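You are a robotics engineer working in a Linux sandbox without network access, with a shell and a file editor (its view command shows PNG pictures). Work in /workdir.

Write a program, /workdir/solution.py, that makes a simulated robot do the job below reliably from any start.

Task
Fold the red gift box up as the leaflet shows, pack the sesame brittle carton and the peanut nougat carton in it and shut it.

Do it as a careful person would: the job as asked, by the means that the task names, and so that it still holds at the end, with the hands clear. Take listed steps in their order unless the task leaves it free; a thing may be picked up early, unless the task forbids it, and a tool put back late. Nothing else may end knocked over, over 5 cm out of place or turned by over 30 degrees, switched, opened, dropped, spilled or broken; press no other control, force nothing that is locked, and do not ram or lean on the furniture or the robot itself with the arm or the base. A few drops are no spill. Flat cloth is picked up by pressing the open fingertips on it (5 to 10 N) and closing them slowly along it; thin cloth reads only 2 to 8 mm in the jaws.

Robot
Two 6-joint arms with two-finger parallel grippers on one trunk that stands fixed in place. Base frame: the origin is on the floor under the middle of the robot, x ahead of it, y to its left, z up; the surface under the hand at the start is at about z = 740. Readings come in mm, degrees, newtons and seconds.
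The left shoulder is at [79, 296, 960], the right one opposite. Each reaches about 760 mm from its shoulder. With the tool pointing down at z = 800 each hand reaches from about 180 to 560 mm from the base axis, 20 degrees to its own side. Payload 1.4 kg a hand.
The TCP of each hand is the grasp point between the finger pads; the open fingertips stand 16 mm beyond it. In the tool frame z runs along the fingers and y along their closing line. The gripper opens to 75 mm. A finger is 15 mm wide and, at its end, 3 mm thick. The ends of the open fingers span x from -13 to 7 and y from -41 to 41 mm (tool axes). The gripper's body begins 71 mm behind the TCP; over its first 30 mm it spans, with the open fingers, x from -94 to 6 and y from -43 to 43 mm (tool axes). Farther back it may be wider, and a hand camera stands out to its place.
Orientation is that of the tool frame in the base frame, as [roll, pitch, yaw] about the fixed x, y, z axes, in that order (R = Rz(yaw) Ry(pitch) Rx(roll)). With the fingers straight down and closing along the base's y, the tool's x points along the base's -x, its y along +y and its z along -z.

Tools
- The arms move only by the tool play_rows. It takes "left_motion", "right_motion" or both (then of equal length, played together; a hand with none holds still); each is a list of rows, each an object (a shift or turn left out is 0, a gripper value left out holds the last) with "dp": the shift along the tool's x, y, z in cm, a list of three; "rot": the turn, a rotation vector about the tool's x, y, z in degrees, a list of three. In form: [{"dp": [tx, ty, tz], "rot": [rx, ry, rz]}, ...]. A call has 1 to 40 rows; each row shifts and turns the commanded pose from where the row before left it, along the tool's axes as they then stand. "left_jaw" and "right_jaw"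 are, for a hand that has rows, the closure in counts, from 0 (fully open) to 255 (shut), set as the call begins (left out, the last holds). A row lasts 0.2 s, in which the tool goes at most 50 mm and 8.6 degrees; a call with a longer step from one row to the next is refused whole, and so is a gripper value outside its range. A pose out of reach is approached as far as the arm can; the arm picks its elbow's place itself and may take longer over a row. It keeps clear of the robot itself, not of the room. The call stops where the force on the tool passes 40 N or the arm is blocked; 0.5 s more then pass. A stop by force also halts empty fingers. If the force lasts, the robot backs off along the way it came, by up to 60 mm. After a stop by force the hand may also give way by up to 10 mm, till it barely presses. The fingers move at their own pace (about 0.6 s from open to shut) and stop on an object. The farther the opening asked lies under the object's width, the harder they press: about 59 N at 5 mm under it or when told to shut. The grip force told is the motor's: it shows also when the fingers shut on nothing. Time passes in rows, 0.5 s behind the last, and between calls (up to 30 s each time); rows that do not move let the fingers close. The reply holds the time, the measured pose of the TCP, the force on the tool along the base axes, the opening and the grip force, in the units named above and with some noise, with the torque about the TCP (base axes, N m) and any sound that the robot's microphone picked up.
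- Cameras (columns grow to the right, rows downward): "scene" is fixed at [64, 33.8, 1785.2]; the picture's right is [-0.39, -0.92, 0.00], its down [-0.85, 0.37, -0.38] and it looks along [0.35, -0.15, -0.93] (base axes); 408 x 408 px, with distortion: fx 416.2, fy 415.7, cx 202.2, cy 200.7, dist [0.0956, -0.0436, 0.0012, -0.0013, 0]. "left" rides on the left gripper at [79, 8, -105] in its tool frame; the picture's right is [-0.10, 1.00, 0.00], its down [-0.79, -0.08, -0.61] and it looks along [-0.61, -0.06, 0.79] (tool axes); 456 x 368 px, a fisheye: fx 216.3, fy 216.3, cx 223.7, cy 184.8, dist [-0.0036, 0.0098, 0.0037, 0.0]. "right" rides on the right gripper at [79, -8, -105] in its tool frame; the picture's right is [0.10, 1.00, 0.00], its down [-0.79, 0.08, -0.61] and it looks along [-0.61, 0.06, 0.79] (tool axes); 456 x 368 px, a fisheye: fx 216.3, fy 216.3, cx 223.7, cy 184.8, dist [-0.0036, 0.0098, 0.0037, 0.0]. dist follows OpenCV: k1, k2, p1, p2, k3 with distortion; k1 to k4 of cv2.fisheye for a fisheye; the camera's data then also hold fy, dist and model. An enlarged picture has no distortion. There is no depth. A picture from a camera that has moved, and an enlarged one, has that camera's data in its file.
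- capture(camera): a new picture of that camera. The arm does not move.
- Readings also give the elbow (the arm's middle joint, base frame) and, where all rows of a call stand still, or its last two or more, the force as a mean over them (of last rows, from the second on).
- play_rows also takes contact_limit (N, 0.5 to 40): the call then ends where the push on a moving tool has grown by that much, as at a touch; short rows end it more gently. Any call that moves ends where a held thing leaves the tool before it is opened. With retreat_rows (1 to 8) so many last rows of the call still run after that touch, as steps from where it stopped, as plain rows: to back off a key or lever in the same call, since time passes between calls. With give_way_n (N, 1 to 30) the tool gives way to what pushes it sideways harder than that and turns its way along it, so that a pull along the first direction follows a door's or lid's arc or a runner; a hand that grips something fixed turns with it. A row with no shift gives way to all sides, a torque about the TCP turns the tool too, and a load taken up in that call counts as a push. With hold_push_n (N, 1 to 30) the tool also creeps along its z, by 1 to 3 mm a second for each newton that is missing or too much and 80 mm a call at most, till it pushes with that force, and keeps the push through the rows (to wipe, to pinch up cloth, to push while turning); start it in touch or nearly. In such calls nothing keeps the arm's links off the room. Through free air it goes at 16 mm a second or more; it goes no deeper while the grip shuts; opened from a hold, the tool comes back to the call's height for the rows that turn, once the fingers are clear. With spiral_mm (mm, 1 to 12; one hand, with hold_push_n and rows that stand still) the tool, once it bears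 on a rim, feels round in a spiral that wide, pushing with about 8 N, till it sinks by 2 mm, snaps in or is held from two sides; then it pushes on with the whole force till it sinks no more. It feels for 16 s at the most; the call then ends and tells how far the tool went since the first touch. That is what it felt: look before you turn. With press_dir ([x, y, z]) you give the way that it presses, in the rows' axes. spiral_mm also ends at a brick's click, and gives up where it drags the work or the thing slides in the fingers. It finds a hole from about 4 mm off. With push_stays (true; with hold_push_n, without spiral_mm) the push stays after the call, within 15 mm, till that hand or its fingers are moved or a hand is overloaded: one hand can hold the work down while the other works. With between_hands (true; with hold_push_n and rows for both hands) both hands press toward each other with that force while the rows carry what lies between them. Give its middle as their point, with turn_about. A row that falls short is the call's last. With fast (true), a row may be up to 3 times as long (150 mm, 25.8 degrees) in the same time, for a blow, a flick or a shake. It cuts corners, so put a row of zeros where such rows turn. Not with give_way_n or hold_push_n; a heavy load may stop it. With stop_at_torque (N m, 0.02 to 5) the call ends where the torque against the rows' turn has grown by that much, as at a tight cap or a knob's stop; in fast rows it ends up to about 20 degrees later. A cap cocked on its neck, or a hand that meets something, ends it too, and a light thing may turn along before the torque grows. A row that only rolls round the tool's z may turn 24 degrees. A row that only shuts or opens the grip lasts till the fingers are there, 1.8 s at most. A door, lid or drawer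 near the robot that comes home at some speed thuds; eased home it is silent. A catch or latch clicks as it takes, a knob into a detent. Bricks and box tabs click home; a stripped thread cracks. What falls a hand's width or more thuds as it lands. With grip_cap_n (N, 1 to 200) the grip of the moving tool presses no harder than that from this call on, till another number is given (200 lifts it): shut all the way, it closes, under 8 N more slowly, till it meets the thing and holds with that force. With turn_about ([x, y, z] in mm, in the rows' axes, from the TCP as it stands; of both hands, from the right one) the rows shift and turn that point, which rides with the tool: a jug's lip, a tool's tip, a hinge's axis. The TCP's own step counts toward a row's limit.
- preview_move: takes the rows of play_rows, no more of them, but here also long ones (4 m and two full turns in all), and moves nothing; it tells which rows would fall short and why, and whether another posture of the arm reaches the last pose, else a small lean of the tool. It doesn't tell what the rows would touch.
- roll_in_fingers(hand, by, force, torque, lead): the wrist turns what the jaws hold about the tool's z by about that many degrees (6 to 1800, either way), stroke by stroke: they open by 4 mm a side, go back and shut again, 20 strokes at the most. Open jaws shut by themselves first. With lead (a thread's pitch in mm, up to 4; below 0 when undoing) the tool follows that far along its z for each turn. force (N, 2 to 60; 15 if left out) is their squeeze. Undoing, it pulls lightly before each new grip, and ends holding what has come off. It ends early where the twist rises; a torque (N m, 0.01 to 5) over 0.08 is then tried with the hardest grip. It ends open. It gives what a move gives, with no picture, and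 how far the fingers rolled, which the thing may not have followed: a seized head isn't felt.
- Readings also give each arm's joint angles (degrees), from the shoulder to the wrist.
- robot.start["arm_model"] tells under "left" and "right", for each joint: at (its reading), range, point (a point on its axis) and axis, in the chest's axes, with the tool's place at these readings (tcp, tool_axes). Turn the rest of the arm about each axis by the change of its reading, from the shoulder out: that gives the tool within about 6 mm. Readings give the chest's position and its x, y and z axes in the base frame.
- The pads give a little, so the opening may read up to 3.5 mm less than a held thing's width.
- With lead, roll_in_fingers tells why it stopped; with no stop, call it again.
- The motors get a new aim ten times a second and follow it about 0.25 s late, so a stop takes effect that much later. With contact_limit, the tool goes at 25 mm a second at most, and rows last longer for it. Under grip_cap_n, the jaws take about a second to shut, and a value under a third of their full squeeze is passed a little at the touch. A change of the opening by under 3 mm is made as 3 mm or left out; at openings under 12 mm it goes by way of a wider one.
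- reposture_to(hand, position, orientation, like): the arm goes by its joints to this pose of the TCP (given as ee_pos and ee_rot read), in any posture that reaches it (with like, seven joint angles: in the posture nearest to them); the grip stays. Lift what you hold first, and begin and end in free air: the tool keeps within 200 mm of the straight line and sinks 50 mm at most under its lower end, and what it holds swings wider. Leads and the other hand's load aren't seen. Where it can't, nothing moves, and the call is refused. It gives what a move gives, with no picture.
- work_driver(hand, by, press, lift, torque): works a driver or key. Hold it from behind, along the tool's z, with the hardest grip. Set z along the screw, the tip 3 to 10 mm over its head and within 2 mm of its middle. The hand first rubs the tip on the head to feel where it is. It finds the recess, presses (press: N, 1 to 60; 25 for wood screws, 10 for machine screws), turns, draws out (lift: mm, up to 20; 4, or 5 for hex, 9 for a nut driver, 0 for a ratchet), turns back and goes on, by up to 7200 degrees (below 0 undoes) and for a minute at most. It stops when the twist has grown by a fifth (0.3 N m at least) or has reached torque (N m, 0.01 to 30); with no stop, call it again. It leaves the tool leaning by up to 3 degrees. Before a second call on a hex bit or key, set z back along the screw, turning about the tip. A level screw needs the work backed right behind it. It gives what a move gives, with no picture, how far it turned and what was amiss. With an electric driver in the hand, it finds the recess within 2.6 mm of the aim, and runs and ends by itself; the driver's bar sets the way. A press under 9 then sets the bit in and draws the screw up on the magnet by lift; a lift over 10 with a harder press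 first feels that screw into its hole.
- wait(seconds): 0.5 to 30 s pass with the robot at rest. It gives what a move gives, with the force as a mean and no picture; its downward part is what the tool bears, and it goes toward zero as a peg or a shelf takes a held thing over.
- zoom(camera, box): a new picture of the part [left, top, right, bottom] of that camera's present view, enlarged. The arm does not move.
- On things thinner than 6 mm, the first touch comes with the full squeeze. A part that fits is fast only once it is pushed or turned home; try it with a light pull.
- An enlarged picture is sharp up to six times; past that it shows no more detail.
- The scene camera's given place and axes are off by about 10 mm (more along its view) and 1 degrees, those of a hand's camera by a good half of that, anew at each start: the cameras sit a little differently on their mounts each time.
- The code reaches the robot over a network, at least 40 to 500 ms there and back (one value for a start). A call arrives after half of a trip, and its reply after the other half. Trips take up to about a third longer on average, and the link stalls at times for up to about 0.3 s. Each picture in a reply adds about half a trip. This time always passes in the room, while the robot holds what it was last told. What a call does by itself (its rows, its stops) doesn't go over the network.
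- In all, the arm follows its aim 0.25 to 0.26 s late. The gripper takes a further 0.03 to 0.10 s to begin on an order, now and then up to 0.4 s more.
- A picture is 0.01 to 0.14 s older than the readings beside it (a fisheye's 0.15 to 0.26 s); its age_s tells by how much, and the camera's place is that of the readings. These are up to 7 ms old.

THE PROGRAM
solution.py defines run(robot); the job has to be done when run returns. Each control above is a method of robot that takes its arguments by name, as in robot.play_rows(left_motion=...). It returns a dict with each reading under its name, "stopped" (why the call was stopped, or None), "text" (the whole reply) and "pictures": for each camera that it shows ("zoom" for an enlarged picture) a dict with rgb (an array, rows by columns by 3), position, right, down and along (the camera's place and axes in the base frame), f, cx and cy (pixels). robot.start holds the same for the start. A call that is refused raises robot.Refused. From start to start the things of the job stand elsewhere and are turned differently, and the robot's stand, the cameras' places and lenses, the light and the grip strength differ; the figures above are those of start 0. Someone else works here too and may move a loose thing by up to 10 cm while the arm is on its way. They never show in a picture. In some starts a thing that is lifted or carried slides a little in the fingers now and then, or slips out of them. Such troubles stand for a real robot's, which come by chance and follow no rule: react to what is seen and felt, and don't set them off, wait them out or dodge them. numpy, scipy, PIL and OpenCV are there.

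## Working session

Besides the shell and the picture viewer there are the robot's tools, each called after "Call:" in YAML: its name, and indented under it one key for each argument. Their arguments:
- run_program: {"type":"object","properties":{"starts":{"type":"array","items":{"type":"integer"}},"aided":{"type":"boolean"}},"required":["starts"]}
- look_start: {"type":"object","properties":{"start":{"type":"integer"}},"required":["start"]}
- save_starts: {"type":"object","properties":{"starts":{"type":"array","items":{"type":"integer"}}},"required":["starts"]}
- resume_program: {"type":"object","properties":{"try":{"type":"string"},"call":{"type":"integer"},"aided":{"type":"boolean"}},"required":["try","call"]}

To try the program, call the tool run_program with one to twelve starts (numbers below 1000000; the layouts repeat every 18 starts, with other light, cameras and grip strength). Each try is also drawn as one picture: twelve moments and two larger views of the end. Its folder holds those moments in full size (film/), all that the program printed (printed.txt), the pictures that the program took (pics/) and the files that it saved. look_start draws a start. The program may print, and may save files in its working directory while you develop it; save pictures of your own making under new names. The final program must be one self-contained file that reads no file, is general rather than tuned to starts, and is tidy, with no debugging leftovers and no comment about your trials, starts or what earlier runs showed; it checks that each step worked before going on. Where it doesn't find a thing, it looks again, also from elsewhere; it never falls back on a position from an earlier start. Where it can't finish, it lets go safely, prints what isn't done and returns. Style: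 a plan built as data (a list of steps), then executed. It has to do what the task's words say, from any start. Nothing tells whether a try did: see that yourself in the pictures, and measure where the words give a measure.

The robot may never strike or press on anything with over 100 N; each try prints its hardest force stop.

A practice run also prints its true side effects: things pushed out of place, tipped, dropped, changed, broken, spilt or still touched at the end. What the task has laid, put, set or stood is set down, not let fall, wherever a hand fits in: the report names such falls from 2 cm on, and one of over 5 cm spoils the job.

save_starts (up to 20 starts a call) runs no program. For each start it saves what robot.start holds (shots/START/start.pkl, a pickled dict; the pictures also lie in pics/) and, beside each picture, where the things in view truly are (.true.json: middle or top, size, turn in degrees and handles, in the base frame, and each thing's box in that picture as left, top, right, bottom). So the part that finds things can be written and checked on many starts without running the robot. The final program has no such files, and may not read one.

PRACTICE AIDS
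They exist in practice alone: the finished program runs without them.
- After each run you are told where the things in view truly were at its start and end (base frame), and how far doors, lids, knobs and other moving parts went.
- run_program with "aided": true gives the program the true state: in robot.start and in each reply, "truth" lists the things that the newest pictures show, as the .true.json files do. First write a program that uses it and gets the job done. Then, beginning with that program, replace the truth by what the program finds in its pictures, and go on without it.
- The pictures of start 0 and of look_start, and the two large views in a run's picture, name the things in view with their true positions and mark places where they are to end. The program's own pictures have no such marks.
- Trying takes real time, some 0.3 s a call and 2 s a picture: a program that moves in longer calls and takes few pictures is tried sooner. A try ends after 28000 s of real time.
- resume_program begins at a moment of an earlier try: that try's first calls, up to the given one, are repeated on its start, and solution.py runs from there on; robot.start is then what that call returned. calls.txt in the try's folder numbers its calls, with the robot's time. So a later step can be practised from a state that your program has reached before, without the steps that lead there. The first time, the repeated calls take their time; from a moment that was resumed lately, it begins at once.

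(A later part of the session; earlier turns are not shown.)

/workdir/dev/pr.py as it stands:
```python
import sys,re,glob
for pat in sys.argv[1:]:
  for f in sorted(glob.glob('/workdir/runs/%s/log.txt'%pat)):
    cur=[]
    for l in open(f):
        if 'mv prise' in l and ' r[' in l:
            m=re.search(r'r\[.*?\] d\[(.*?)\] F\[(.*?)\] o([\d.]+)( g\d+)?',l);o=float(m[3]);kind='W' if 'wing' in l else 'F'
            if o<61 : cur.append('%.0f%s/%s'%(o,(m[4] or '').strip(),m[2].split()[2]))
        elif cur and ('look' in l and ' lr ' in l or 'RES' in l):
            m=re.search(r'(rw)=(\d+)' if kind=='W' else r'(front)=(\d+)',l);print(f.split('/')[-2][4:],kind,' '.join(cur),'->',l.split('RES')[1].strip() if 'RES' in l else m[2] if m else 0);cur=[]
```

```bash
cd /workdir && cat src/y_plan.py src/z_run.py src/h_pose.py src/f_rig.py
```

```text
# ---------------------------------------------------------------- the plan

Step = namedtuple('Step', 'name action place creases check')
# Where the box is to stand, at least inset from the table's front edge; its shape there, and where the hands come low.
Place = namedtuple('Place', 'x yaw inset slack shape hand_room')
ROUND_THE_BOX = [(-170, 170, -125, 112)]
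ASKEW = Place(370, -128, 100, 17, folded(), [(-60, 10, -135, -100), (110, 145, 150, 200)])
FOR_BACK_WALL = Place(390, -90, 62, 14, folded(), [(0, 230, 100, 230)])
FOR_FRONT_WALL = Place(390, -90, 62, 14, folded(back=88), [(0, 100, -135, -100)])
FOR_EARS = Place(352, -90, 62, 13, folded(back=88, front=88), ROUND_THE_BOX)
FOR_SIDE_WALLS = FOR_EARS._replace(slack=24, hand_room=[(-245, 245, -60, 40)])
FOR_LID = Place(352, -90, 62, 13, folded(back=88, front=88, outer=88), ROUND_THE_BOX)
ROUGHLY = FOR_LID._replace(slack=24)
TRIES = 5


def bent(*limits):
    """A check that each of these creases, given with its least angle, is bent at least so far."""
    return lambda job: all(job.angle(fold) >= least for fold, least in limits)


def make_plan():
    """The steps in their order: what each is called, what it does, the creases it moves and its check."""
    plan = [Step('find the blank and the cartons', Job.survey, None, [], lambda job: len(job.cartons) == len(CARTONS)),
            Step('learn how the arms stand', Job.calibrate, ASKEW, [], lambda job: job.arms_known),
            Step('lift a wing', Job.lift_wing, ASKEW, ['right wing'], bent(('right wing', 7))),
            Step('lift the front wall', Job.lift_front_wall, ASKEW, ['front'], bent(('front', 18))),
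            Step('raise the back wall', Job.raise_back_wall, FOR_BACK_WALL, ['back', 'lid', 'right wing'], bent(('back', 83))),
            Step('raise the front wall', Job.raise_front_wall, FOR_FRONT_WALL, ['front'], bent(('front', 78)))]
    plan += [Step(f'fold the {side} {wall} ear in', partial(Job.fold_ear, hand=side, wall=wall), FOR_EARS,
                  [f'{side} {wall} ear', wall], bent((f'{side} {wall} ear', 72)))
             for side in ('right', 'left') for wall in ('back', 'front')]
    plan += [Step(f'raise the {side} side wall', partial(Job.raise_side_wall, side=side), FOR_SIDE_WALLS,
                  [side + ' outer', 'front'], bent((side + ' outer', 30))) for side in ('right', 'left')]
    plan += [Step(f'roll the {side} inner wall in', partial(Job.lock_side_wall, side=side), ROUGHLY,
                  [side + ' outer', side + ' top', side + ' inner'], lambda job, side=side: side in job.locked)
             for side in ('left', 'right')]
    plan += [Step(f'pack the {name} carton', partial(Job.pack, name=name), ROUGHLY, [], lambda job, name=name: name in job.packed)
             for name in CARTONS]
    lid = ['lid', 'tuck', 'left wing', 'right wing']
    plan += [Step('fold the wings', Job.fold_wings, FOR_LID, lid, bent(('left wing', 42), ('right wing', 42))),
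             Step('fold the tuck', Job.fold_tuck, FOR_LID, lid, bent(('tuck', 60))),
             Step('lead the wings into the box', Job.enter_wings, FOR_LID, lid,
                  bent(('lid', 22), ('left wing', 75), ('right wing', 75))),
             Step('shut the lid', Job.shut_lid, ROUGHLY, lid, bent(('lid', 84)))]
    return plan


def carry_out(job, step, later):
    """Does a step till its check is met, and returns whether it is; later are the steps that follow."""
    job.loose, sure = step.creases, True
    for tries_left in range(TRIES, -1, -1):
        try:
            if job.table and not sure:
                job.find_box()
            sure = False
            if step.check(job) or not tries_left:
                break
            if step.place:
                job.arrange([each.place for each in [step] + later])
            expected = step.action(job)
            job.watch()
            job.look(drift=4, expect=expected)
            sure = True
        except Setback as setback:
            print(f'{step.name}: {setback}')
            job.withdraw()
    return step.check(job)


def run(robot):
    job, plan = Job(robot), make_plan()
    for number, step in enumerate(plan):
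        if not carry_out(job, step, plan[number + 1:]):
            job.withdraw()
            print('Not done:', '; '.join(step.name for step in plan[number:]))
            return
    print('The box is folded, packed and shut.')
# ---------------------------------------------------------------- where the hands go
# All in the box frame and written for the right hand; the left hand takes the mirror image.

WATCH = aim((150, -40, 150), -20, (35, -12))
OTHER_WATCH = aim((170, -70, 190), -60, (10, -15))
SURVEY = [aim((200, -40, 210), -90), aim((190, 10, 190), -65, (10, -18))]
OUTWARD = aim((370, 10, 210), -90)
CLOSE_VIEWS = [aim((40, -40, 150), -70), aim((60, -60, 110), -10, (20, 0)),
               aim((10, -50, 110), -120, (5, -20)), aim((30, 0, 100), -50, (25, -20))]
BESIDE_LID = aim((170, 100, 100), -80, (25, -20))
ASIDE = aim((260, -50, 190), -70, (10, -5))


def folded(**angles):
    """The blank with these creases, on both sides alike, at these angles and the others flat."""
    return Shape([angles.get(fold.split(' ', 1)[-1].replace(' ', '_'), 0) for fold in FOLDS])


def keyed(keys, at):
    """The row of a table at this value of its first column."""
    keys = np.array(keys, float)
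    return np.array([np.interp(at, keys[:, 0], column) for column in keys.T[1:]])


def touching(shape, name, waypoint, opening=0.0, sides=(-1, 1)):
    """The waypoint, shifted square to a panel till the fingers just touch the panel's outer face."""
    i = NAMES.index(name)
    points = ((fingers(opening, sides) - waypoint[9:]) @ tool(*waypoint[3:6]).T + waypoint[:3] - shape.shift[i]) @ shape.rot[i]
    over = within(OUTLINES[i], points[:, :2])
    return shifted(waypoint, *-shape.normal(name) * points[over, 2].max()) if over.any() else waypoint


def pinching(shape, name, at, bearing, force=(0, 0, 0), point=TIP):
    """The fingers either side of a panel at a point of it, coming from this bearing on the flat blank."""
    rot = shape.rot[NAMES.index(name)] @ turn(UP, bearing) @ np.array([[0, 0, -1], [-1, 0, 0], [0, 1, 0]])
    return aim_axes(shape.place(name, (*at, CARD / 2)), rot, force, point)


def pinning(at, heading, lean):
    """Both open fingertips on the flat card, the hand leaning toward its camera."""
    lean = lean * vec(cos(heading), sin(heading))
    return aim(vec(at, 1), heading, lean, point=lowest(heading, lean))


ON_LID = pinning((48, 165), -35, 30)
ON_SIDE_WALL = pinning((178, -5), 0, 32)


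def spanning(finger, out, heading, lean, opening, tilt=0.0, force=0.0, share=1.0):
    """One fingertip on the card at a place and the other toward out, the hand tipped over the first by tilt.

    The first finger takes this share of the force.
    """
    lean = lean * vec(cos(heading), sin(heading))
    point = lowest(heading, lean)
    point[1] = (opening / 2 + 2) * (1 - 2 * share) * np.sign(tool(heading)[:, 1] @ out)
    rot = turn(np.cross(out, UP), tilt - 2) @ tool(heading, *lean)
    return aim_axes(finger + share * CARD * UP + (opening + 4) * (1 - share) * out, rot, -force * UP, point)


def lid_lift(back, lid, wing, force=0.0):
    """The pinch on the wing by which the lid and the back wall are raised; it swivels as they rise."""
    shape = folded(back=back, lid=lid, wing=wing)
    bearing = np.interp(back, [0, 15, 30, 45, 60, 75], [-15, -12, 0, 15, 32, 48])
    return pinching(shape, 'right wing', (98, 166), bearing, force * shape.normal('back'), vec(0, 0, 8))


def lid_push(back):
    """The same pinch, keeping the lid about upright while the back wall leans into the box."""
    return lid_lift(back, np.interp(back, [70, 146, 163], [87, 103, 116]) - back, np.interp(back, [75, 109], [42, 17]))


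def front_push(angle):
    shape = folded(front=angle)
    return aim(shape.place('front', (30, -99.5, -2)), 0, (10, -25), np.interp(angle, [30, 100], [1, 3]) * shape.normal('front'))


EAR_WAYS = {   # the ear's angle, the hand's heading and lean, and the angle to which the ear's wall gives
    'front': [(-10, -120, 30, 0, 88), (45, -105, 33, -8, 90), (90, -55, 33, -16, 87), (125, -28, 20, -8, 82),
              (160, -20, 5, -2, 78)],
    'back': [(-25, -108, 50, -24, 88), (55, -106, 48, -27, 88), (95, -88, 34, -37, 86), (125, -88, 10, -42, 80),
             (165, -88, -2, -42, 77)]}


def ear_push(wall, angle):
    heading, lean_x, lean_y, upright = keyed(EAR_WAYS[wall], angle)
    shape, name = folded(**{wall: upright, wall + '_ear': angle}), f'right {wall} ear'
    way = 1 if wall == 'front' else -1
    force = np.interp(angle, [0, 90], [0.3, 1.2]) * vec(-sin(angle), way * cos(angle), 0)
    return touching(shape, name, aim(shape.place(name, (114.5, -way * 73.5, -4)), heading, (lean_x, lean_y), force))


def ear_pinch(back, ear, force=(0, 0, 0)):
    return pinching(folded(back=back, back_ear=ear), 'right back ear', (106, 86.5), 62, force)


def wall_pinch(y=-53.8, z=37.0, tilt=0.0):
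    """The pinch on the front wall; tilt lifts the box's far side."""
    rot, pivot = turn((0, 1, 0), tilt), vec(78, 0, 0)
    return aim_axes(pivot + rot @ (vec(46, y, z) - pivot) + UP * tilt / 4, rot @ tool(0, 33, 0))


def side_push(outer, rest, force):
    """The shut fingers under the side wall; rest is the bend of its other two creases together."""
    shape = folded(outer=outer, top=rest / 2, inner=rest / 2)
    lean = keyed([(8, 47, -18), (45, 40, -18), (90, 20, -20)], outer)
    start = aim(shape.place('right inner', (178, -18, -4)), -90, lean, force * shape.normal('right inner'))
    return touching(shape, 'right inner', start)


def side_roll(angle, outer=90.0, force=0.0):
    """The inner one of the open fingers behind the inner wall, which stands at this angle to the floor."""
    shape = folded(outer=outer, top=(angle - outer) / 2, inner=(angle - outer) / 2)
    lean = np.interp(angle, [45, 90, 150, 180, 220, 270], [30, 25, 20, 15, 11, 0]), -20
    start = aim(shape.place('right inner', (181, -20, -3)), -90, lean, force * shape.normal('right inner'), TIP + [0, 26.5, 0])
    return touching(shape, 'right inner', start, 50, (1,))


def side_squeeze(x=75.6, z=20.0, force=0.0):
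    """The fingers astride the doubled side wall."""
    return aim((x, -20, z), -90, (0, -14), (0, 0, -force))


def wing_pinch(lid, wing, force=0.0):
    return pinching(folded(back=89.5, lid=lid, wing=wing), 'right wing', (101, 178), 24, (0, 0, -force))


def tuck_pinch(lid, tuck, force=0.0):
    return pinching(folded(back=89.5, lid=lid, tuck=tuck), 'tuck', (42, 244), 38, (0, 0, -force))


def lid_corner(lid, out=0.0, off=0.0, up=0.0, force=(0, 0, 0)):
    """One finger behind the lid and the other, 50 mm ahead of it, on the wing."""
    shape = folded(back=89.5, lid=lid)
    rot = turn((1, 0, 0), np.interp(lid, [-15, 10, 50], [12, 15, 40])) @ tool(-135, 20, 20)
    start = aim_axes(shape.place('lid', (68.5, 175.6, 33)), rot, force, vec(6, -25, 16))
    return shifted(touching(shape, 'lid', start, 50, (1,)), *vec(out, 0, 0) + shape.rot[NAMES.index('lid')] @ vec(0, up, -off))


def ridge_span(tuck):
    """The opening of fingers that hold lid and tuck 32 mm either side of their crease."""
    return 64 * cos(tuck / 2) + CARD * sin(tuck / 2)


def ridge_grip(lid, tuck, lean, force=0.0):
    """The fingers astride the crease between lid and tuck."""
    rot = turn((1, 0, 0), lean) @ tool(0, 8, 0)
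    at = folded(back=89.5, lid=lid, tuck=tuck).place('tuck', (25, 248.4, 0))
    return aim_axes(at, rot, (0, 0, -force), vec(5, ridge_span(tuck) / 2, 16))


def lid_press(lid, opening, force=0.0):
    """The rear one of the open fingers on the lid."""
    at = folded(back=89.5, lid=lid).place('lid', (15, 184.4, 0))
    return aim(at, 0, (8, 0), (0, 0, -force), vec(5, -opening / 2, 16))


# ---------------------------------------------------------------- moving and looking

FINGER_END = np.array([6.0, 2.0, 15.5])      # as the hand's camera sees it; y counts from the finger's inner face


def aim(at, heading, lean=(0, 0), force=(0, 0, 0), point=TIP):
    """A waypoint: the tool's point is at this place and pushes with this force, the tool standing as tool() says."""
    return vec(at, heading, lean, force, point)


def aim_axes(at, rot, force=(0, 0, 0), point=TIP):
    """Like aim, for a tool whose axes are given."""
    back = -rot[:, 2]
    lean = unit(back[:2]) * np.degrees(np.arccos(np.clip(back[2], -1, 1)))
    upright = matrix([lean[1], -lean[0], 0]) @ rot
    return aim(at, np.degrees(np.arctan2(upright[1, 0], upright[0, 0])), lean, force, point)


def lowest(heading, lean=(0, 0), opening=0.0):
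    """The point of the fingers' ends that comes down on the table first."""
    down = np.clip(-tool(heading, *lean)[2] * 20, -1, 1)
    return TIP + [5 * down[0], (2 + opening / 2) * down[1], 0]


def shifted(waypoint, x=0.0, y=0.0, z=0.0):
    return waypoint + vec(x, y, z, np.zeros(9))


def pushing(waypoint, force):
    return vec(waypoint[:6], force, waypoint[9:])


def backed_off(waypoint, mm):
    """The waypoint drawn back along the fingers, with no push."""
    return pushing(shifted(waypoint, *-mm * tool(*waypoint[3:6])[:, 2]), np.zeros(3))


def in_room(hand, waypoint, frame):
    """A waypoint written for the right hand in a frame [x, y, yaw] on the table; the left takes its mirror image."""
    if hand == 'left':
        waypoint = waypoint * [-1, 1, 1, -1, -1, 1, -1, 1, 1, 1, -1, 1] + 180 * np.eye(12)[3]
    spin = turn(UP, frame[2])
    at, heading, lean, force, point = np.split(waypoint, [3, 4, 6, 9])
    return aim(spin @ at + vec(frame[:2], TABLE), heading + frame[2], spin[:2, :2] @ lean, spin @ force, point)


def as_rows(shift, spin, parts):
    """A shift and a turn of the tool as so many rows."""
    return [{'dp': (shift @ matrix(spin * k / parts) / (10 * parts)).tolist(), 'rot': (spin / parts).tolist()} for k in range(parts)]


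class Rig:
    """The robot, moved along waypoints of its fingertips' true places."""

    def __init__(self, robot):
        self.robot, self.reading = robot, robot.start
        chest, axes = np.array(self.reading['chest position']), self.reading['chest axes']
        self.arms = {hand: Arm(self.reading['arm_model'][hand], chest, axes) for hand in HANDS}
        self.belief = Belief(self.arms)
        self.sent, self.planned, self.force, self.lead, self.mount = {}, {}, {}, {}, {}
        self.clicks = 0             # how many have been heard
        self.unsure_fingers = {(hand, side): [] for hand in HANDS for side in (-1, 1)}      # where each has shown
        for hand in HANDS:
            self.take_over(hand)
            view, (p, rot) = View(self.reading['pictures'][hand]), self.sent[hand]
            self.mount[hand] = (view.place - p) @ rot, rot.T @ view.rot

    def call(self, control, **arguments):
        reply = getattr(self.robot, control)(**arguments)
        self.clicks += reply.get('text', '').count('click')
        if 'clock' in reply:
            self.reading = reply
        return reply

    def joints(self, hand):
        return np.array(self.reading[hand + '_joint angles'])[Arm.JOINTS]

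    def take_over(self, hand):
        """Goes on from where the hand is read to be."""
        rot = Rotation.from_euler('xyz', self.reading[hand + '_ee_rot'], degrees=True).as_matrix()
        self.sent[hand] = np.array(self.reading[hand + '_ee_pos'], float), rot
        self.planned[hand], self.force[hand], self.lead[hand] = self.joints(hand), np.zeros(3), np.zeros(6)

    def start_afresh(self, hand):
        """Makes the robot's aim for a hand and ours the same again, which a move that falls short puts apart."""
        lead = self.lead[hand]
        self.take_over(hand)
        self.lead[hand] = lead
        try:
            self.call('reposture_to', hand=hand, position=self.reading[hand + '_ee_pos'],
                      orientation=self.reading[hand + '_ee_rot'], like=self.reading[hand + '_joint angles'])
        except self.robot.Refused as refusal:
            print(f'the {hand} hand was not set afresh ({refusal})')

    def opening(self, hand):
        return self.reading[hand + '_opening']

    def felt(self, hand, point=TIP):
        """Where a point of the tool truly is in the box frame, mirrored for the left hand as its waypoints are."""
        side = 1 if hand == 'right' else -1
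        p, rot, _, _ = self.arms[hand].true_chain(self.joints(hand), self.lead[hand])
        return self.belief.to_box(p + rot @ (point * [1, side, 1])) * [side, 1, 1]

    def off(self, hand, waypoint):
        """How far, on the level, the hand truly is from a waypoint in the box frame."""
        return (self.felt(hand, waypoint[9:]) - waypoint[:3]) * [1, 1, 0]

    def natural(self, hand, at):
        """The heading at which this hand's wrist is not rolled."""
        x, y = self.arms[hand].points[0][:2] - at[:2]
        return np.degrees(np.arctan2(y, x)) % 360

    def present(self, hand, point=TIP):
        """The waypoint, in the room, that the hand was last sent to."""
        p, rot, _, _ = self.arms[hand].true_chain(self.planned[hand])
        return aim_axes(p + rot @ point, rot, self.force[hand], point)

    def posture(self, hand, waypoint, near=None):
        near = vec(30, 30, 90, 50, 90, 0) if near is None else near
        return self.arms[hand].solve(waypoint[:3], tool(*waypoint[3:6]), waypoint[9:], near)

    def ease(self, hand, waypoints, opening):
        """The least ease of the arm at these waypoints."""
        postures = (self.posture(hand, waypoint) for waypoint in waypoints)
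        return min(self.arms[hand].ease(q, opening) if reached else -50 for q, reached in postures)

    def step(self, hand, waypoint, roughly):
        """The shift and turn that bring the hand to a waypoint, allowing for its soft and sticking joints."""
        arm = self.arms[hand]
        q, reached = self.posture(hand, waypoint, self.planned[hand])
        if not reached and not roughly:
            raise Setback(f'the {hand} hand cannot reach {np.round(waypoint[:6])}')
        self.lead[hand] = np.clip(self.lead[hand] + (q - self.planned[hand]) / 0.1, -1, 1)
        self.planned[hand], self.force[hand] = q, waypoint[6:9]
        p, rot, points, axes = arm.chain(q)
        torque = np.cross(axes, p + rot @ waypoint[9:] - points) @ waypoint[6:9]
        q = q + torque / STIFFNESS + (STICTION + BACKLASH) * self.lead[hand]
        p, rot, _, _ = arm.chain(np.clip(q, *arm.limits.T))
        (last_p, last_rot), self.sent[hand] = self.sent[hand], (p, rot)
        return (p - last_p) @ last_rot, rotvec(last_rot.T @ rot)

    def move(self, paths, speed=120, rest=0, jaws=None, roughly=False, may_slide=False, **options):
        """Moves each hand of paths through its waypoints (in the room), the hands keeping step.

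        With roughly, poses that the joints do not allow are approached as nearly as they do.
        With may_slide, the move goes on to its last waypoints if the card comes out of the fingers.
        """
        plans = {hand: [self.present(hand, path[0][9:])] + [w.copy() for w in path] for hand, path in paths.items()}
        stages = max(map(len, plans.values()))
        for hand, plan in plans.items():
            plan += [plan[-1]] * (stages - len(plan))
            for w in plan:
                w[3] = self.natural(hand, w) + wrap(w[3] - self.natural(hand, w))
        kept = [dict(d) for d in (self.sent, self.planned, self.force, self.lead)]
        rows = {hand: [] for hand in plans}
        try:
            for k in range(1, stages):
                changes = [np.split(plan[k] - plan[k - 1], [3, 6, 9]) for plan in plans.values()]
                count = max(max(np.linalg.norm(shift) * 5 / speed, 1,
                                np.linalg.norm(spin) / min(5, speed / 8) + np.linalg.norm(force) / 2)
                            for shift, spin, force, _ in changes)
                for t in np.linspace(0, 1, int(np.ceil(count)) + 1)[1:]:
                    steps = [self.step(hand, plan[k - 1] + t * (plan[k] - plan[k - 1]), roughly) for hand, plan in plans.items()]
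                    parts = 1 + int(max(max(np.linalg.norm(shift) / 48, np.linalg.norm(spin) / 8.4) for shift, spin in steps))
                    for hand, (shift, spin) in zip(plans, steps):
                        rows[hand] += as_rows(shift, spin, parts)
        except Setback:
            self.sent, self.planned, self.force, self.lead = kept
            raise
        for hand, opening in (jaws or {}).items():
            options[hand + '_jaw'] = int(round(255 * (1 - opening / 75)))
        total = len(next(iter(rows.values()))) + rest
        for first in range(0, total, 40):
            motions = {hand + '_motion': (r + [{}] * rest)[first:first + 40] for hand, r in rows.items()}
            try:
                reply = self.call('play_rows', **motions, **options)
            except self.robot.Refused as refusal:
                reply = {'stopped': f'refused: {refusal}'}
            if reply['stopped'] or 'out of reach' in reply['text']:
                for hand in HANDS:
                    self.take_over(hand) if reply['stopped'] else self.start_afresh(hand)
                if may_slide and 'left the tool' in (reply['stopped'] or ''):
                    return self.move({hand: path[-1:] for hand, path in paths.items()}, speed, rest, **options)
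                raise Setback(f'a move fell short ({reply["stopped"] or "out of reach"})')

    def go(self, paths, frame=None, **options):
        """Like move, with waypoints as in_room takes them; the frame is the box's unless given."""
        frame = self.belief.pose if frame is None else frame
        self.move({hand: [in_room(hand, w, frame) for w in path] for hand, path in paths.items()}, **options)

    def jaws(self, openings, **options):
        self.move({hand: [self.present(hand)] for hand in openings}, jaws=openings, rest=4, **options)

    def shot(self, camera, box=None):
        """A new picture, or an enlarged part of one, with what is needed to place its camera."""
        if box is None:
            shot = View(self.call('capture', camera=camera)['pictures'][camera])
        else:
            shot = View(self.call('zoom', camera=camera, box=[int(v) for v in box])['pictures']['zoom'])
        shot.camera, shot.mount = camera, self.mount[camera]
        shot.q, shot.lead = self.joints(camera), self.lead[camera]
        shot.play = 0.5 + 0.15 * np.linalg.norm(self.force[camera])
        return shot

    def learn_fingers(self, whole):
        """Finds the ends of the open fingers in a shot's camera, and learns from each once two pictures agree on it."""
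        for (hand, side), seen in list(self.unsure_fingers.items()):
            if hand != whole.camera:
                continue
            point = (FINGER_END + [0, 37.5, 0]) * [1, side, 1]
            middle = whole.lens(self.belief.finger_ray(whole, point))
            close = self.shot(hand, vec(middle - [38, 34], middle + [38, 34]))
            ends = [close.lens(self.belief.finger_ray(close, point + [ahead, 0, 0])) for ahead in (0, 1)]
            pixel = finger_end(close, unit(ends[1] - ends[0]))
            if pixel is None or np.linalg.norm(pixel - ends[0]) > close.focal[0] / 7:
                continue
            ray = close.rays(pixel) @ close.rot
            if any(np.linalg.norm(ray - earlier) < 0.004 for earlier in seen):
                self.belief.learn_finger(close, point, pixel)
                del self.unsure_fingers[hand, side]
            seen.append(ray)
```

```bash
cd /workdir && cat src/c_view.py src/d_arm.py src/g_find.py; python3 dev/pr.py '075_*'
```

```text
# ---------------------------------------------------------------- pictures

class View:
    """A picture with its lens and the camera's place and axes (right, down, along)."""

    def __init__(self, picture):
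        self.rgb = picture['rgb']
        self.place = np.array(picture['position'], float)
        self.rot = matrix(rotvec(np.array([picture['right'], picture['down'], picture['along']], float).T))
        self.focal = np.array([picture['f'], picture.get('fy', picture['f'])])
        self.centre = np.array([picture['cx'], picture['cy']])
        self.fisheye = picture.get('model') == 'fisheye'
        self.dist = picture.get('dist')
        r, g, b = cv2.GaussianBlur(self.rgb.astype('f4'), (0, 0), 0.6).transpose(2, 0, 1)
        self.red = (r - np.maximum(g, b)) / (r + g + 12) - np.maximum(0, (g - b) / (r + 12) - 0.12)
        self.red_step = r - 1.17 * g
        dark = (np.maximum(r, np.maximum(g, b)) < 0.5 * np.percentile(r, 85)) & (self.red < 0.14)
        self.dark = cv2.dilate(cv2.morphologyEx(dark.astype('u1'), cv2.MORPH_OPEN, np.ones((3, 3))), np.ones((5, 5)))

    @cached_property
    def colours(self):
        """Which pixels show the table, the box, each carton, other coloured things and glare."""
        rgb = cv2.GaussianBlur(self.rgb.astype('f4'), (0, 0), 0.7) + 1
        r, g, b = rgb.transpose(2, 0, 1)
        wood = (g > 0.72 * r) & (g < 1.06 * r) & (b > 0.55 * g) & (b < 0.92 * g) & (r > 70)
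        r, g, b = (rgb / (np.median(rgb[wood], 0) if wood.any() else 150)).transpose(2, 0, 1)
        top, low = np.maximum(r, np.maximum(g, b)), np.minimum(r, np.minimum(g, b))
        return {'table': (top - low < 0.11 * top) & (top > 0.5) & (top < 1.25),
                'box': self.red > 0.18,
                'sesame brittle': (np.minimum(r, g) - b > 0.24 * top) & (np.abs(r - g) < 0.2 * top) & (top > 0.35),
                'peanut nougat': (g - r > 0.23 * top) & (b > 1.08 * g) & (b < 1.6 * g) & (b - r > 0.22),
                'other': ((g - np.maximum(r, b) > 0.1 * top) | (b > 1.7 * g) & (b - g > 0.25)) & (top > 0.35),
                'glare': top > 1.15}

    def evidence(self, thing):
        """1 where a pixel speaks for the thing, -1 where it speaks against it, 0 where the thing may be hidden."""
        colours = self.colours
        if thing == 'box':
            rest = -1.0 * (~(colours['sesame brittle'] | colours['peanut nougat']) & (self.dark == 0))
        else:
            rest = np.where(colours['table'] | colours['box'] | colours['other'], -1, 0.4 * colours['glare'])
        return np.where(colours[thing], 1, rest).astype('f4')

    def covered(self, evidence, rings):
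        """The sum of the evidence within the pictures of these outlines, and the number of pixels that it rests on."""
        mask = np.zeros(evidence.shape, 'u1')
        pixels = np.round(self.project(np.vstack(rings)) * 8).astype('i4')
        for outline in np.split(pixels, np.cumsum([len(points) for points in rings])[:-1]):
            cv2.fillPoly(mask, [outline], 1, shift=3)
        values = evidence[mask.view(bool)]
        return values.sum(), np.count_nonzero(values)

    def on_level(self, pixels, height):
        """The points of a level plane that these pixels show."""
        rays = self.rays(pixels)
        return self.place + rays * (height - self.place[2]) / np.minimum(rays[..., 2:], -0.05)

    def lens(self, x):
        """Pixels of points given in the camera's own axes."""
        k = self.dist
        if self.fisheye:
            r = np.hypot(x[..., 0], x[..., 1]) + 1e-9
            t = np.arctan2(r, x[..., 2])
            u = x[..., :2] * (t * np.polyval([k[3], k[2], k[1], k[0], 1], np.minimum(t, 1.4) ** 2) / r)[..., None]
        else:
            u = x[..., :2] / np.maximum(x[..., 2:], 1e-3)
        return u * self.focal + self.centre

    def project(self, points):
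        return self.lens((points - self.place) @ self.rot)

    def rays(self, pixels):
        want = (np.asarray(pixels, float) - self.centre) / self.focal
        u = want.copy()
        for _ in range(5):
            if self.fisheye:
                t = np.linalg.norm(u, axis=-1, keepdims=True) + 1e-9
                x = np.concatenate([u / t * np.sin(t), np.cos(t)], -1)
            else:
                x = np.concatenate([u, np.ones_like(u[..., :1])], -1)
            u = u + want - (self.lens(x) - self.centre) / self.focal
        return unit(x) @ self.rot.T

    def shows(self, pixels):
        height, width = self.rgb.shape[:2]
        framed = (pixels > 3).all(-1) & (pixels < [width - 4, height - 4]).all(-1)
        return framed & (np.linalg.norm(pixels - self.centre, axis=-1) < 228)


def sample(image, pixels):
    flat = pixels.reshape(-1, pixels.shape[-2], 2).astype('f4')
    values = cv2.remap(image, flat[..., 0], flat[..., 1], cv2.INTER_LINEAR, borderMode=cv2.BORDER_REPLICATE)
    return values.reshape(pixels.shape[:-1] + image.shape[2:])


def outline_points(view, shape):
    """Points of the blank's edges that show against the background: place, panel, pixel and outward normal."""
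    panel = EDGES[:, 0].astype(int)
    rot, shift = shape.rot[panel], shape.shift[panel]
    from_inside = np.einsum('ni,ni->n', view.place - shift, rot[:, :, 2]) > CARD / 2
    points = np.einsum('nij,nj->ni', rot, np.c_[EDGES[:, 1:3], from_inside * CARD]) + shift
    pixels = view.project(points)
    along = view.project(points + np.einsum('nij,nj->ni', rot[:, :, :2], EDGES[:, 3:5])) - pixels
    normals = unit(np.c_[-along[:, 1], along[:, 0]]) * np.where(from_inside, 1, -1)[:, None]
    keep = np.flatnonzero(view.shows(pixels) & ((points - view.place) @ view.rot[:, 2] > 5))
    for off in (1.5, 4, -2.5):
        if len(keep):
            hit = np.isfinite(shape.first_hit(view.place, view.rays(pixels[keep] + off * normals[keep])))
            keep = keep[hit == (off < 0)]
    if len(keep):
        keep = keep[sample(view.dark, pixels[keep]) == 0]
    weight = np.minimum(1, np.linalg.norm(along[keep], axis=1) * 4 / 3)
    return points[keep], panel[keep], pixels[keep], normals[keep], weight


def find_edges(view, pixels, normals, reach):
    """How far along each normal, within its reach, the picture goes from red to not red (nan where it does not)."""
    span = np.ceil(reach.max()) + 3
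    steps = np.arange(-span, span + 0.1, 0.5)
    at = pixels[:, None] + steps[None, :, None] * normals[:, None]
    red, level = np.clip(sample(view.red, at), 0.1, 0.3), sample(view.red_step, at)
    offs, at = steps[6:-6], at[:, 6:-6]
    fall = (level[:, 5:-7] - level[:, 7:-5]) / np.maximum(level[:, 1:-11], 8)
    good = red[:, :-12] + red[:, 2:-10] - red[:, 10:-2] - red[:, 12:] > 0.22
    good &= view.shows(at) & (sample(view.dark, at) == 0) & (np.abs(offs) <= reach[:, None])
    best = np.argmax(np.where(good, np.minimum(fall, 0.5) - 0.4 * np.abs(offs) / (reach[:, None] + 4), -9), 1)
    rows = np.arange(len(best))
    near = np.clip(best[:, None] + np.arange(-3, 4), 0, len(offs) - 1)
    weight = np.clip(fall[rows[:, None], near], 0, None) ** 2 + 1e-9
    return np.where(good[rows, best], (weight * offs[near]).sum(1) / weight.sum(1), np.nan)


def finger_end(view, outward):
    """The pixel of the dark finger's very end in an enlarged picture; outward is the way that it points."""
    level = cv2.GaussianBlur(view.rgb[..., 0].astype('f4'), (0, 0), 1.0)
    dark = level < 0.6 * np.percentile(level, 3) + 0.4 * np.percentile(level, 45)
    count, labels, stats, _ = cv2.connectedComponentsWithStats(dark.astype('u1'))
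    rooted = [i for i in range(1, count) if (labels[-1] == i).any() and not (labels[0] == i).any()]
    if not rooted:
        return None
    pixels = np.argwhere(labels == max(rooted, key=lambda i: stats[i, cv2.CC_STAT_AREA]))[:, ::-1]
    ahead = pixels @ outward
    end = pixels[ahead > ahead.max() - view.focal[0] / 120]
    end = end.mean(0) + (ahead.max() - (end @ outward).mean()) * outward
    radius = view.focal[0] / 12
    filled = (np.linalg.norm(pixels - end, axis=1) < radius).sum() / (np.pi * radius ** 2)
    return end if 0.12 < filled < 0.24 else None


# ---------------------------------------------------------------- the arms

TIP = np.array([1.0, 0.0, 16.0])                            # end of the shut fingers, in the tool frame
STIFFNESS = np.radians([80, 80, 80, 10, 10, 10]) * 1000     # N mm for each degree that a joint trails
STICTION = np.array([0.28, 0.85, 0.45, 0.52, 0.57, 0.42])   # degrees by which a moving joint trails
BACKLASH = np.array([0.18, 0.05, 0.03, 0.08, 0.06, 0.04])
SAG = np.array([0.0, 0.054, 0.138, 0.2, 0.6, 0.0]) / 1000   # degrees unseen by the motor, for each N mm
FINGER_BACK = ring(np.array([(6.5, -62), (6.5, 16), (-4, 16), (-14, 2), (-30, -18), (-48, -34), (-65, -43), (-90, -50)]), 2)
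FINGER_THICKNESS = np.interp(-FINGER_BACK[:, 1], [-16, 0, 15, 35, 55, 70], [3, 5.5, 8, 15, 23, 24])
HOUSING = np.array([(85, 0, -121, 22), *product([-44], [0], (-110, -150, -190), [20]),     # balls: x, y, z and radius
                    *product((-88, -44, 1), (-37, 0, 37), (-68, -95), [0])])
TRUNK_FRONT, TRUNK_HEIGHTS = 157, (790, 858)                # the part of the robot that stands out toward the table
# What a start changes: joint offsets, shift and tilt of the arm's base, shift and tilt of the camera.
ARM_ERROR = vec(np.zeros(9), -0.15, -0.9, np.zeros(7))
ARM_SPREAD = vec(1, 1, 1, 4, 1.5, 2.5, [15] * 3, 0.3, 0.3, 0.1, [8] * 3, [0.6] * 3)


def fingers(opening, sides=(-1, 1)):
    """Points all round the fingers, in the tool frame."""
    return np.vstack([np.c_[FINGER_BACK[:, 0], side * (opening / 2 + thick), FINGER_BACK[:, 1]]
                      for side in sides for thick in (0 * FINGER_THICKNESS, FINGER_THICKNESS)])


class Arm:
    """One arm's kinematics, as its motors read them and as they truly are."""
    JOINTS = [0, 1, 3, 4, 5, 6]

    def __init__(self, model, chest, axes):
        axes = np.array(axes, float).T
        self.zero = np.array(model['at'])[self.JOINTS]
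        self.limits = np.array(model['range'])[self.JOINTS] + [1.0, -1.0]
        self.points = np.array(model['point'])[self.JOINTS] @ axes.T + chest
        self.axes = unit(np.array(model['axis'])[self.JOINTS] @ axes.T)
        self.tcp = axes @ model['tcp'] + chest
        self.tcp_rot = matrix(rotvec(axes @ np.array(model['tool_axes']).T))
        self.error = ARM_ERROR.copy()

    def chain(self, q):
        """The tool's place and axes, and a point and the axis of each joint."""
        rot, shift, points, axes = np.eye(3), np.zeros(3), [], []
        for axis, point, angle in zip(self.axes, self.points, q - self.zero):
            points.append(rot @ point + shift)
            axes.append(rot @ axis)
            step = turn(axis, angle)
            rot, shift = rot @ step, shift + rot @ (point - step @ point)
        return rot @ self.tcp + shift, rot @ self.tcp_rot, np.array(points), np.array(axes)

    def sag(self, q):
        p, rot, points, axes = self.chain(q)
        masses = [((points[1] + points[2]) / 2, 1.3, 2), ((points[2] + points[3]) / 2, 1.0, 3), (points[4], 0.45, 4),
                  (points[5], 0.4, 5), (p + rot @ vec(-22, 0, -111), 0.85, 6)]
        torque = np.zeros(6)
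        for centre, mass, joints in masses:
            torque[:joints] -= 9.81 * mass * np.cross(axes[:joints], centre - points[:joints])[:, 2]
        return SAG * torque

    def base(self):
        rot = matrix(self.error[9:12])
        return rot, self.points[0] - rot @ self.points[0] + self.error[6:9]

    def true_chain(self, q, lead=0.0):
        """Like chain, but in truth, for readings q of joints that last moved the way of lead."""
        p, rot, points, axes = self.chain(q + self.error[:6] + self.sag(q) - BACKLASH * lead)
        tilt, shift = self.base()
        return tilt @ p + shift, tilt @ rot, points @ tilt.T + shift, axes @ tilt.T

    def solve(self, p, rot, point, q):
        """The readings, searched from q, at which a point of the tool truly is at p and the tool has these axes.

        Also returns whether the pose is reached; at a joint's limit the axes may be a little off.
        """
        tilt, shift = self.base()
        p, rot, bias = tilt.T @ (p - shift), tilt.T @ rot, self.error[:6] + self.sag(q)
        for lever in [200] * 25 + [15] * 10:
            at, now, points, axes = self.chain(q + bias)
            at = at + now @ point
            miss = vec(p - at, lever * np.radians(rotvec(rot @ now.T)))
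            jac = np.vstack([np.cross(axes, at - points).T, lever * axes.T])
            free = np.ones(6, bool)
            for _ in range(2):
                step = np.linalg.solve((jac * free).T @ (jac * free) + lever / 8 * np.eye(6), (jac * free).T @ miss)
                free &= np.where(step > 0, q < self.limits[:, 1], q > self.limits[:, 0])
            q = np.clip(q + np.degrees(step * min(1, 0.4 / (np.abs(step).max() + 1e-9))), *self.limits.T)
            if np.abs(miss).max() < 0.05:
                break
        reached = np.linalg.norm(miss[:3]) < 2 and np.degrees(np.linalg.norm(miss[3:]) / lever) < 12
        return np.clip(q + bias - self.error[:6] - self.sag(q), *self.limits.T), reached

    def ease(self, q, opening):
        """How far a posture keeps from the joints' limits, a straight elbow and the trunk; below 0 it is too near."""
        p, rot, _, _ = self.chain(q)
        balls = np.vstack([HOUSING, np.pad(fingers(opening), ((0, 0), (0, 1)))])
        x, _, z = (p + balls[:, :3] @ rot.T).T
        outside = np.c_[x - TRUNK_FRONT, np.maximum(TRUNK_HEIGHTS[0] - z, z - TRUNK_HEIGHTS[1])]
        gap = (np.linalg.norm(np.maximum(outside, 0), axis=1) - balls[:, 3]).min()
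        return min(np.minimum(q - self.limits[:, 0], self.limits[:, 1] - q).min() - 4, (q[2] - 35) / 2, (gap - 18) / 2)


# ---------------------------------------------------------------- finding things

CARTON = np.array([112.0, 40.0, 18.0])
CARTONS = ('sesame brittle', 'peanut nougat')


def climb(score, start, steps, rounds):
    """The best value near start, and where it is, found in ever shorter steps along each variable."""
    best, at, steps = score(start), start, vec(steps)
    for _ in range(rounds):
        for _ in range(8):
            before = best
            for step in np.diag(steps)[steps > 0]:
                for trial in (at + step, at - step):
                    value = score(trial)
                    if value > best:
                        best, at = value, trial
                        break
            if best == before:
                break
        steps = steps / 2
    return best, at


def placed(rings, pose):
    rot, shift = turn(UP, pose[2]), vec(pose[:2], TABLE)
    return [points @ rot.T + shift for points in rings]


class Silhouette:
    """How well outlines, put at a pose [x, y, yaw] on the table, cover a thing's colour in some shots."""

    def __init__(self, shots, thing):
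        self.shots = [(shot, shot.evidence(thing)) for shot in shots]

    def sums(self, rings, pose):
        rings = placed(rings, pose)
        return np.sum([shot.covered(evidence, rings) for shot, evidence in self.shots], 0)

    def score(self, rings, pose):
        return self.sums(rings, pose)[0]

    def best_pose(self, rings, poses, keep, steps):
        """Climbs from the best few of these poses."""
        poses = sorted(poses, key=lambda pose: -self.score(rings, pose))[:keep]
        return max((climb(lambda pose: self.score(rings, pose), vec(pose), steps, 4) for pose in poses),
                   key=lambda found: found[0])


def seek_box(shots, shape, around, reach, yaws):
    """The pose, within reach of a place and near one of the yaws, at which this shape covers the most red."""
    offsets = np.linspace(-reach, reach, 5)
    poses = [(around[0] + x, around[1] + y, yaw) for x in offsets for y in offsets for yaw in yaws]
    return Silhouette(shots, 'box').best_pose(shape.rings(), poses, 6, (reach / 5, reach / 5, 8))[1]


def match_box(belief, shots, drift):
    """Brings the believed box onto the red in these shots; returns the share of its outline that then fits."""
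    belief.put_in_room(shots)
    silhouette = Silhouette(shots, 'box')
    expected = belief.mean[belief.BLANK].copy()
    spread = vec(drift, drift, drift / 2.5, np.sqrt(np.diag(belief.cov)[belief.ANGLES]))
    doubtful = np.flatnonzero(spread[3:] > 4) + 3

    def score(state):
        surprise = np.log1p(((state - expected) / spread) ** 2).sum()
        surprise += 5 * np.abs(state[3:] - np.clip(state[3:], *FOLD_RANGES.T)).sum()
        return silhouette.score(Shape(state[3:]).rings(), state[:3]) - 40 * surprise

    steps = np.zeros(len(expected))
    steps[:3], steps[doubtful] = (6, 6, 3), 8
    state = climb(score, expected, steps, 2)[1]
    for i in doubtful:
        trials = [vec(state[:i], angle, state[i + 1:]) for angle in range(*FOLD_RANGES[i - 3], 8)]
        state = max([state] + trials, key=score)
    for pair in combinations(np.flatnonzero(spread[3:] > 15), 2):
        if CARRIED[pair[1] + 1, pair[0]]:
            trials = np.tile(state, (100, 1))
            trials[:, np.add(pair, 3)] = list(product(*(np.linspace(*FOLD_RANGES[i], 10) for i in pair)))
            state = max((climb(score, trial, steps * (spread > 15), 2) for trial in [state] + sorted(trials, key=score)[-3:]),
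                        key=lambda found: found[0])[1]
    belief.mean[belief.BLANK] = climb(score, state, steps, 4)[1]
    belief.loosen(max(drift, np.linalg.norm(belief.pose - expected[:3]) / 3))
    return np.mean([belief.fit(shot) for shot in shots])


class Table:
    """A map of the table top: where it is, where it is free, and from where to where it is clear ahead."""
    CELL = 4.0
    CORNER = np.array([40.0, -560.0])

    def __init__(self, shots):
        cells = np.moveaxis(np.indices((185, 280)), 0, -1)
        points = np.dstack([self.CORNER + cells * self.CELL, np.full(cells.shape[:2], TABLE)])
        bare, other = np.zeros((2, *cells.shape[:2]), 'u1')
        for shot in shots:
            pixels, colours = shot.project(points), shot.colours
            bare |= shot.shows(pixels) & sample((colours['table'] | colours['box']).astype('u1'), pixels)
            other |= shot.shows(pixels) & sample(colours['other'].astype('u1'), pixels)
        bare = cv2.morphologyEx(cv2.morphologyEx(bare, cv2.MORPH_OPEN, np.ones((3, 3))), cv2.MORPH_CLOSE, np.ones((3, 3)))
        self.top = cv2.morphologyEx(bare, cv2.MORPH_CLOSE, np.ones((19, 19)))
        self.free = bare & (1 - other)
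        x, ahead = points[:, 0, 0], np.abs(points[0, :, 1]) < 140
        self.front = np.median(x[np.argmax(self.top[:, ahead], 0)])
        blocked = (bare[:, ahead] == 0) & (x > self.front + 330)[:, None] | (x == x[-1])[:, None]
        self.back = np.percentile(x[np.argmax(blocked, 0)], 65)

    def read(self, layer, points):
        """A layer's values at these points of the room; 0 off the map."""
        cells = np.round((points[..., :2] - self.CORNER) / self.CELL).astype(int)
        nearest = np.clip(cells, 0, np.subtract(layer.shape, 1))
        return layer[nearest[..., 0], nearest[..., 1]] * (cells == nearest).all(-1)

    def layer(self, rings):
        """The cells within these outlines."""
        layer = np.zeros_like(self.free)
        for points in rings:
            cells = (points[:, :2] - self.CORNER) / self.CELL
            cv2.fillPoly(layer, [np.round(cells[:, ::-1] * 8).astype('i4')], 1, shift=3)
        return layer

    def clearance(self, taken):
        """How far each cell is from the nearest one that is taken."""
        return np.minimum(cv2.distanceTransform((taken == 0).astype('u1'), cv2.DIST_L2, 5), 250) * self.CELL


def cuboid(size):
    """The outlines of the top and the sides of a block that stands on the table."""
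    foot = np.array([[1, 1, 0], [-1, 1, 0], [-1, -1, 0], [1, -1, 0]]) * size / 2
    top = foot + size * UP
    return [ring(top, 40)] + [ring(np.array([foot[i - 1], foot[i], top[i], top[i - 1]]), 40) for i in range(4)]


def seek_carton(shots, name, table):
    """The pose [x, y, yaw] of a carton and its size as it lies, or None."""
    poses = []
    for shot in shots:
        mask = cv2.morphologyEx(shot.colours[name].astype('u1'), cv2.MORPH_CLOSE, np.ones((3, 3)))
        _, labels, stats, _ = cv2.connectedComponentsWithStats(cv2.erode(mask, np.ones((3, 3))))
        for label in np.argsort(-stats[1:, cv2.CC_STAT_AREA])[:6] + 1:
            points = shot.on_level(np.argwhere(labels == label)[:, ::-1], TABLE + 14)[:, :2]
            if len(points) > 40 and table.read(table.top, points).mean() > 0.7:
                along = np.linalg.eigh(np.cov(points.T))[1][:, 1]
                poses.append(vec(points.mean(0), np.degrees(np.arctan2(along[1], along[0]))))
    if not poses:
        return None
    silhouette = Silhouette(shots, name)
    flat, on_edge = CARTON, CARTON[[0, 2, 1]]
    score, pose = silhouette.best_pose(cuboid(flat), poses, 3, (8, 8, 8))
    other_score, other_pose = silhouette.best_pose(cuboid(on_edge), [pose], 1, (8, 8, 8))
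    pose, size = (other_pose, on_edge) if other_score > 1.05 * score else (pose, flat)
    score, pixels = silhouette.sums(cuboid(size), pose)
    return (pose, size) if score > max(0.45 * pixels, 150) else None


start1 W 49g5/9 48g2/12 43g9/12 43g8/14 43g7/15 43g8/14 -> 10
start1 F 57g2/7 57g2/16 50g9/14 50g9/17 50g8/16 50g8/18 50g8/16 -> 21
start12 W 49g5/10 48g4/10 45g4/12 45g4/16 43g10/16 43g10/15 -> 10
start12 F 56/10 56/21 54g6/21 54g6/19 52g12/18 52g13/18 52g12/19 -> 20
start15 W 49g5/9 48/12 42g8/12 42g7/17 42g7/15 42g7/15 -> 11
start15 F 57g4/10 57g4/20 44g6/20 -> 0
start15 F 56g2/10 56/17 46g8/15 -> 0
start15 F 57g4/7 57g4/17 51g9/16 51g8/18 51g8/18 51g8/20 51g8/18 -> 21
start16 W 48/11 48/12 42g5/12 0g2/12 -> 0
start16 W 49g5/9 49g5/12 49g5/12 46g9/15 46g6/15 46g6/14 -> 10
start16 F 56/8 56/16 47g7/14 -> 0
start16 F 56g3/9 56g3/16 48g6/16 20/13 -> 0
start16 F 56g3/9 56g2/19 49g7/19 49g6/14 49g7/20 49g6/20 47g14/20 -> 23
start17 W 49g5/10 49g4/12 42g7/11 42g6/17 20/11 -> 0
start17 W 49g4/11 48g2/12 42g8/11 42g8/17 42g7/15 42g7/14 -> 11
start17 F 57g2/9 57g2/16 47g7/16 -> 0
start17 F 56g3/9 56g3/17 48g6/16 27/17 -> 0
start17 F 56g3/9 56g3/16 44g10/15 -> 0
start17 F 56g2/9 56/16 50g7/16 50g8/19 30/16 -> 0
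start17 F 56g3/10 56g3/19 49g8/20 49g7/19 49g8/18 49g7/19 49g7/19 -> 21
start4 W 48g3/9 48/9 43g5/11 43g4/16 40g14/16 36g15/17 -> 7
start4 F 57/9 57/15 43g10/16 -> 0
start4 F 56g2/9 56g3/17 48g8/16 48g7/20 48g7/19 48g7/18 48g7/20 -> 20
start5 W 48g3/8 48g4/14 46g7/13 46g7/15 46g6/14 46g6/16 -> 10
start5 F 57g3/8 57g3/16 47g7/16 -> 0
start5 F 56g4/6 56g2/16 43g8/15 -> 0
start5 F 57g4/9 57g4/16 54g8/15 54g9/19 54g8/17 54g7/18 54g7/17 -> 20
start6 W 49g5/9 48g2/11 42g9/11 42g8/15 42g7/15 42g8/15 -> 8
start6 F 57g4/9 56g3/16 46g7/16 -> 0
start6 F 57g2/8 57g2/16 37g12/14 -> 0
start6 F 56g3/7 56g2/17 48g7/16 -> 0
start6 F 56g2/10 56g2/16 45g7/16 -> 0
start6 F 56g3/8 56g3/16 44g6/15 -> 0
start9 W 49g6/8 49g5/14 45g6/12 45g5/14 45g5/13 45g5/15 -> 10
start9 F 56g3/9 56g2/16 46g7/16 -> 0
start9 F 56/7 56g2/18 52g6/16 51g11/18 51g11/18 51g11/18 51g11/19 -> 20
```

```bash
cd /workdir && grep -n "def prise" -A 36 src_v3/j_job.py; cat dev/pr.py; ls -d tries/* 2>/dev/null | tail -5; ls
```

```text
40:    def prise(self, hand, fold, crease, edge, heading, lean, top, press, grip):
41-        """Squeezes a flat panel between its crease and its free edge, and tips it up to the angle top."""
42-        rig, crease, edge = self.rig, vec(crease, 0), vec(edge, 0)
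43-        out, width = unit(edge - crease), np.linalg.norm(edge - crease)
44-        finger, wide = crease - 9 * out, width + 13
45-
46-        def pose(*arguments, **options):
47-            return spanning(finger, out, heading, lean, *arguments, **options)
48-
49-        self.go({other(hand): [ASIDE]}, self.stand())
50-        self.go({hand: [shifted(pose(wide), z=50)]}, jaws={hand: wide}, rest=1, grip_cap_n=200)
51-        self.check_unmoved(hand)
52-        start, tilt = max(0, self.angle(fold)), 0
53-        self.go({hand: [shifted(pose(wide), z=8)]}, speed=60)
54-        finger = finger - rig.off(hand, pose(wide))
55-        self.go({hand: [pose(wide, share=0.5), pose(wide, 0, press, 0.6)]}, speed=22)
56-        self.go({hand: [pose(wide, 0, press, 0.6)]}, jaws={hand: 0}, grip_cap_n=grip, rest=7)
57-        span = rig.opening(hand)
58-        finger = finger + rig.off(hand, pose(span))
59-        for number, ahead in enumerate(np.linspace(0, top - start, int((top - start) / 15) + 2)[1:]):
60-            if rig.opening(hand) < min(span, width * cos(start)) - 8:
61-                break
62-            span, tilt = rig.opening(hand), ahead
63-            self.go({hand: [pose(span, tilt, press)]}, jaws={hand: 1 - number % 2}, grip_cap_n=grip, speed=40)
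64-        self.go({hand: [pose(75, tilt, press / 2)]}, jaws={hand: 75}, grip_cap_n=200, rest=2)
65-        self.go({hand: [pose(75, tilt), backed_off(pose(75, tilt), 25), shifted(pose(75), z=90)]})
66-        return {fold: springs_back_to(start + tilt)}
67-
68-    def lift_front_wall(self):
69-        return self.prise('right', 'front', (-24, -53.5), (-24, -111.8), 0, 12, 52, 18, 10)
70-
71-    def lift_wing(self):
72-        self.go({'right': [BESIDE_LID]})
73-        expected = self.prise('right', 'right wing', (70, 174), (119.7, 174), -90, 34, 38, 14, 7)
74-        self.go({'right': [BESIDE_LID]})
75-        return expected
76-
import sys,re,glob
for pat in sys.argv[1:]:
  for f in sorted(glob.glob('/workdir/runs/%s/log.txt'%pat)):
    cur=[]
    for l in open(f):
        if 'mv prise' in l and ' r[' in l:
            m=re.search(r'r\[.*?\] d\[(.*?)\] F\[(.*?)\] o([\d.]+)( g\d+)?',l);o=float(m[3]);kind='W' if 'wing' in l else 'F'
            if o<61 : cur.append('%.0f%s/%s'%(o,(m[4] or '').strip(),m[2].split()[2]))
        elif cur and ('look' in l and ' lr ' in l or 'RES' in l):
            m=re.search(r'(rw)=(\d+)' if kind=='W' else r'(front)=(\d+)',l);print(f.split('/')[-2][4:],kind,' '.join(cur),'->',l.split('RES')[1].strip() if 'RES' in l else m[2] if m else 0);cur=[]
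build.py
dev
lg.sh
mont.py
pics
rect.py
runs
shots
show_truth.py
solution.py
src
src_v1
src_v2
src_v3
start0
sub.py
```

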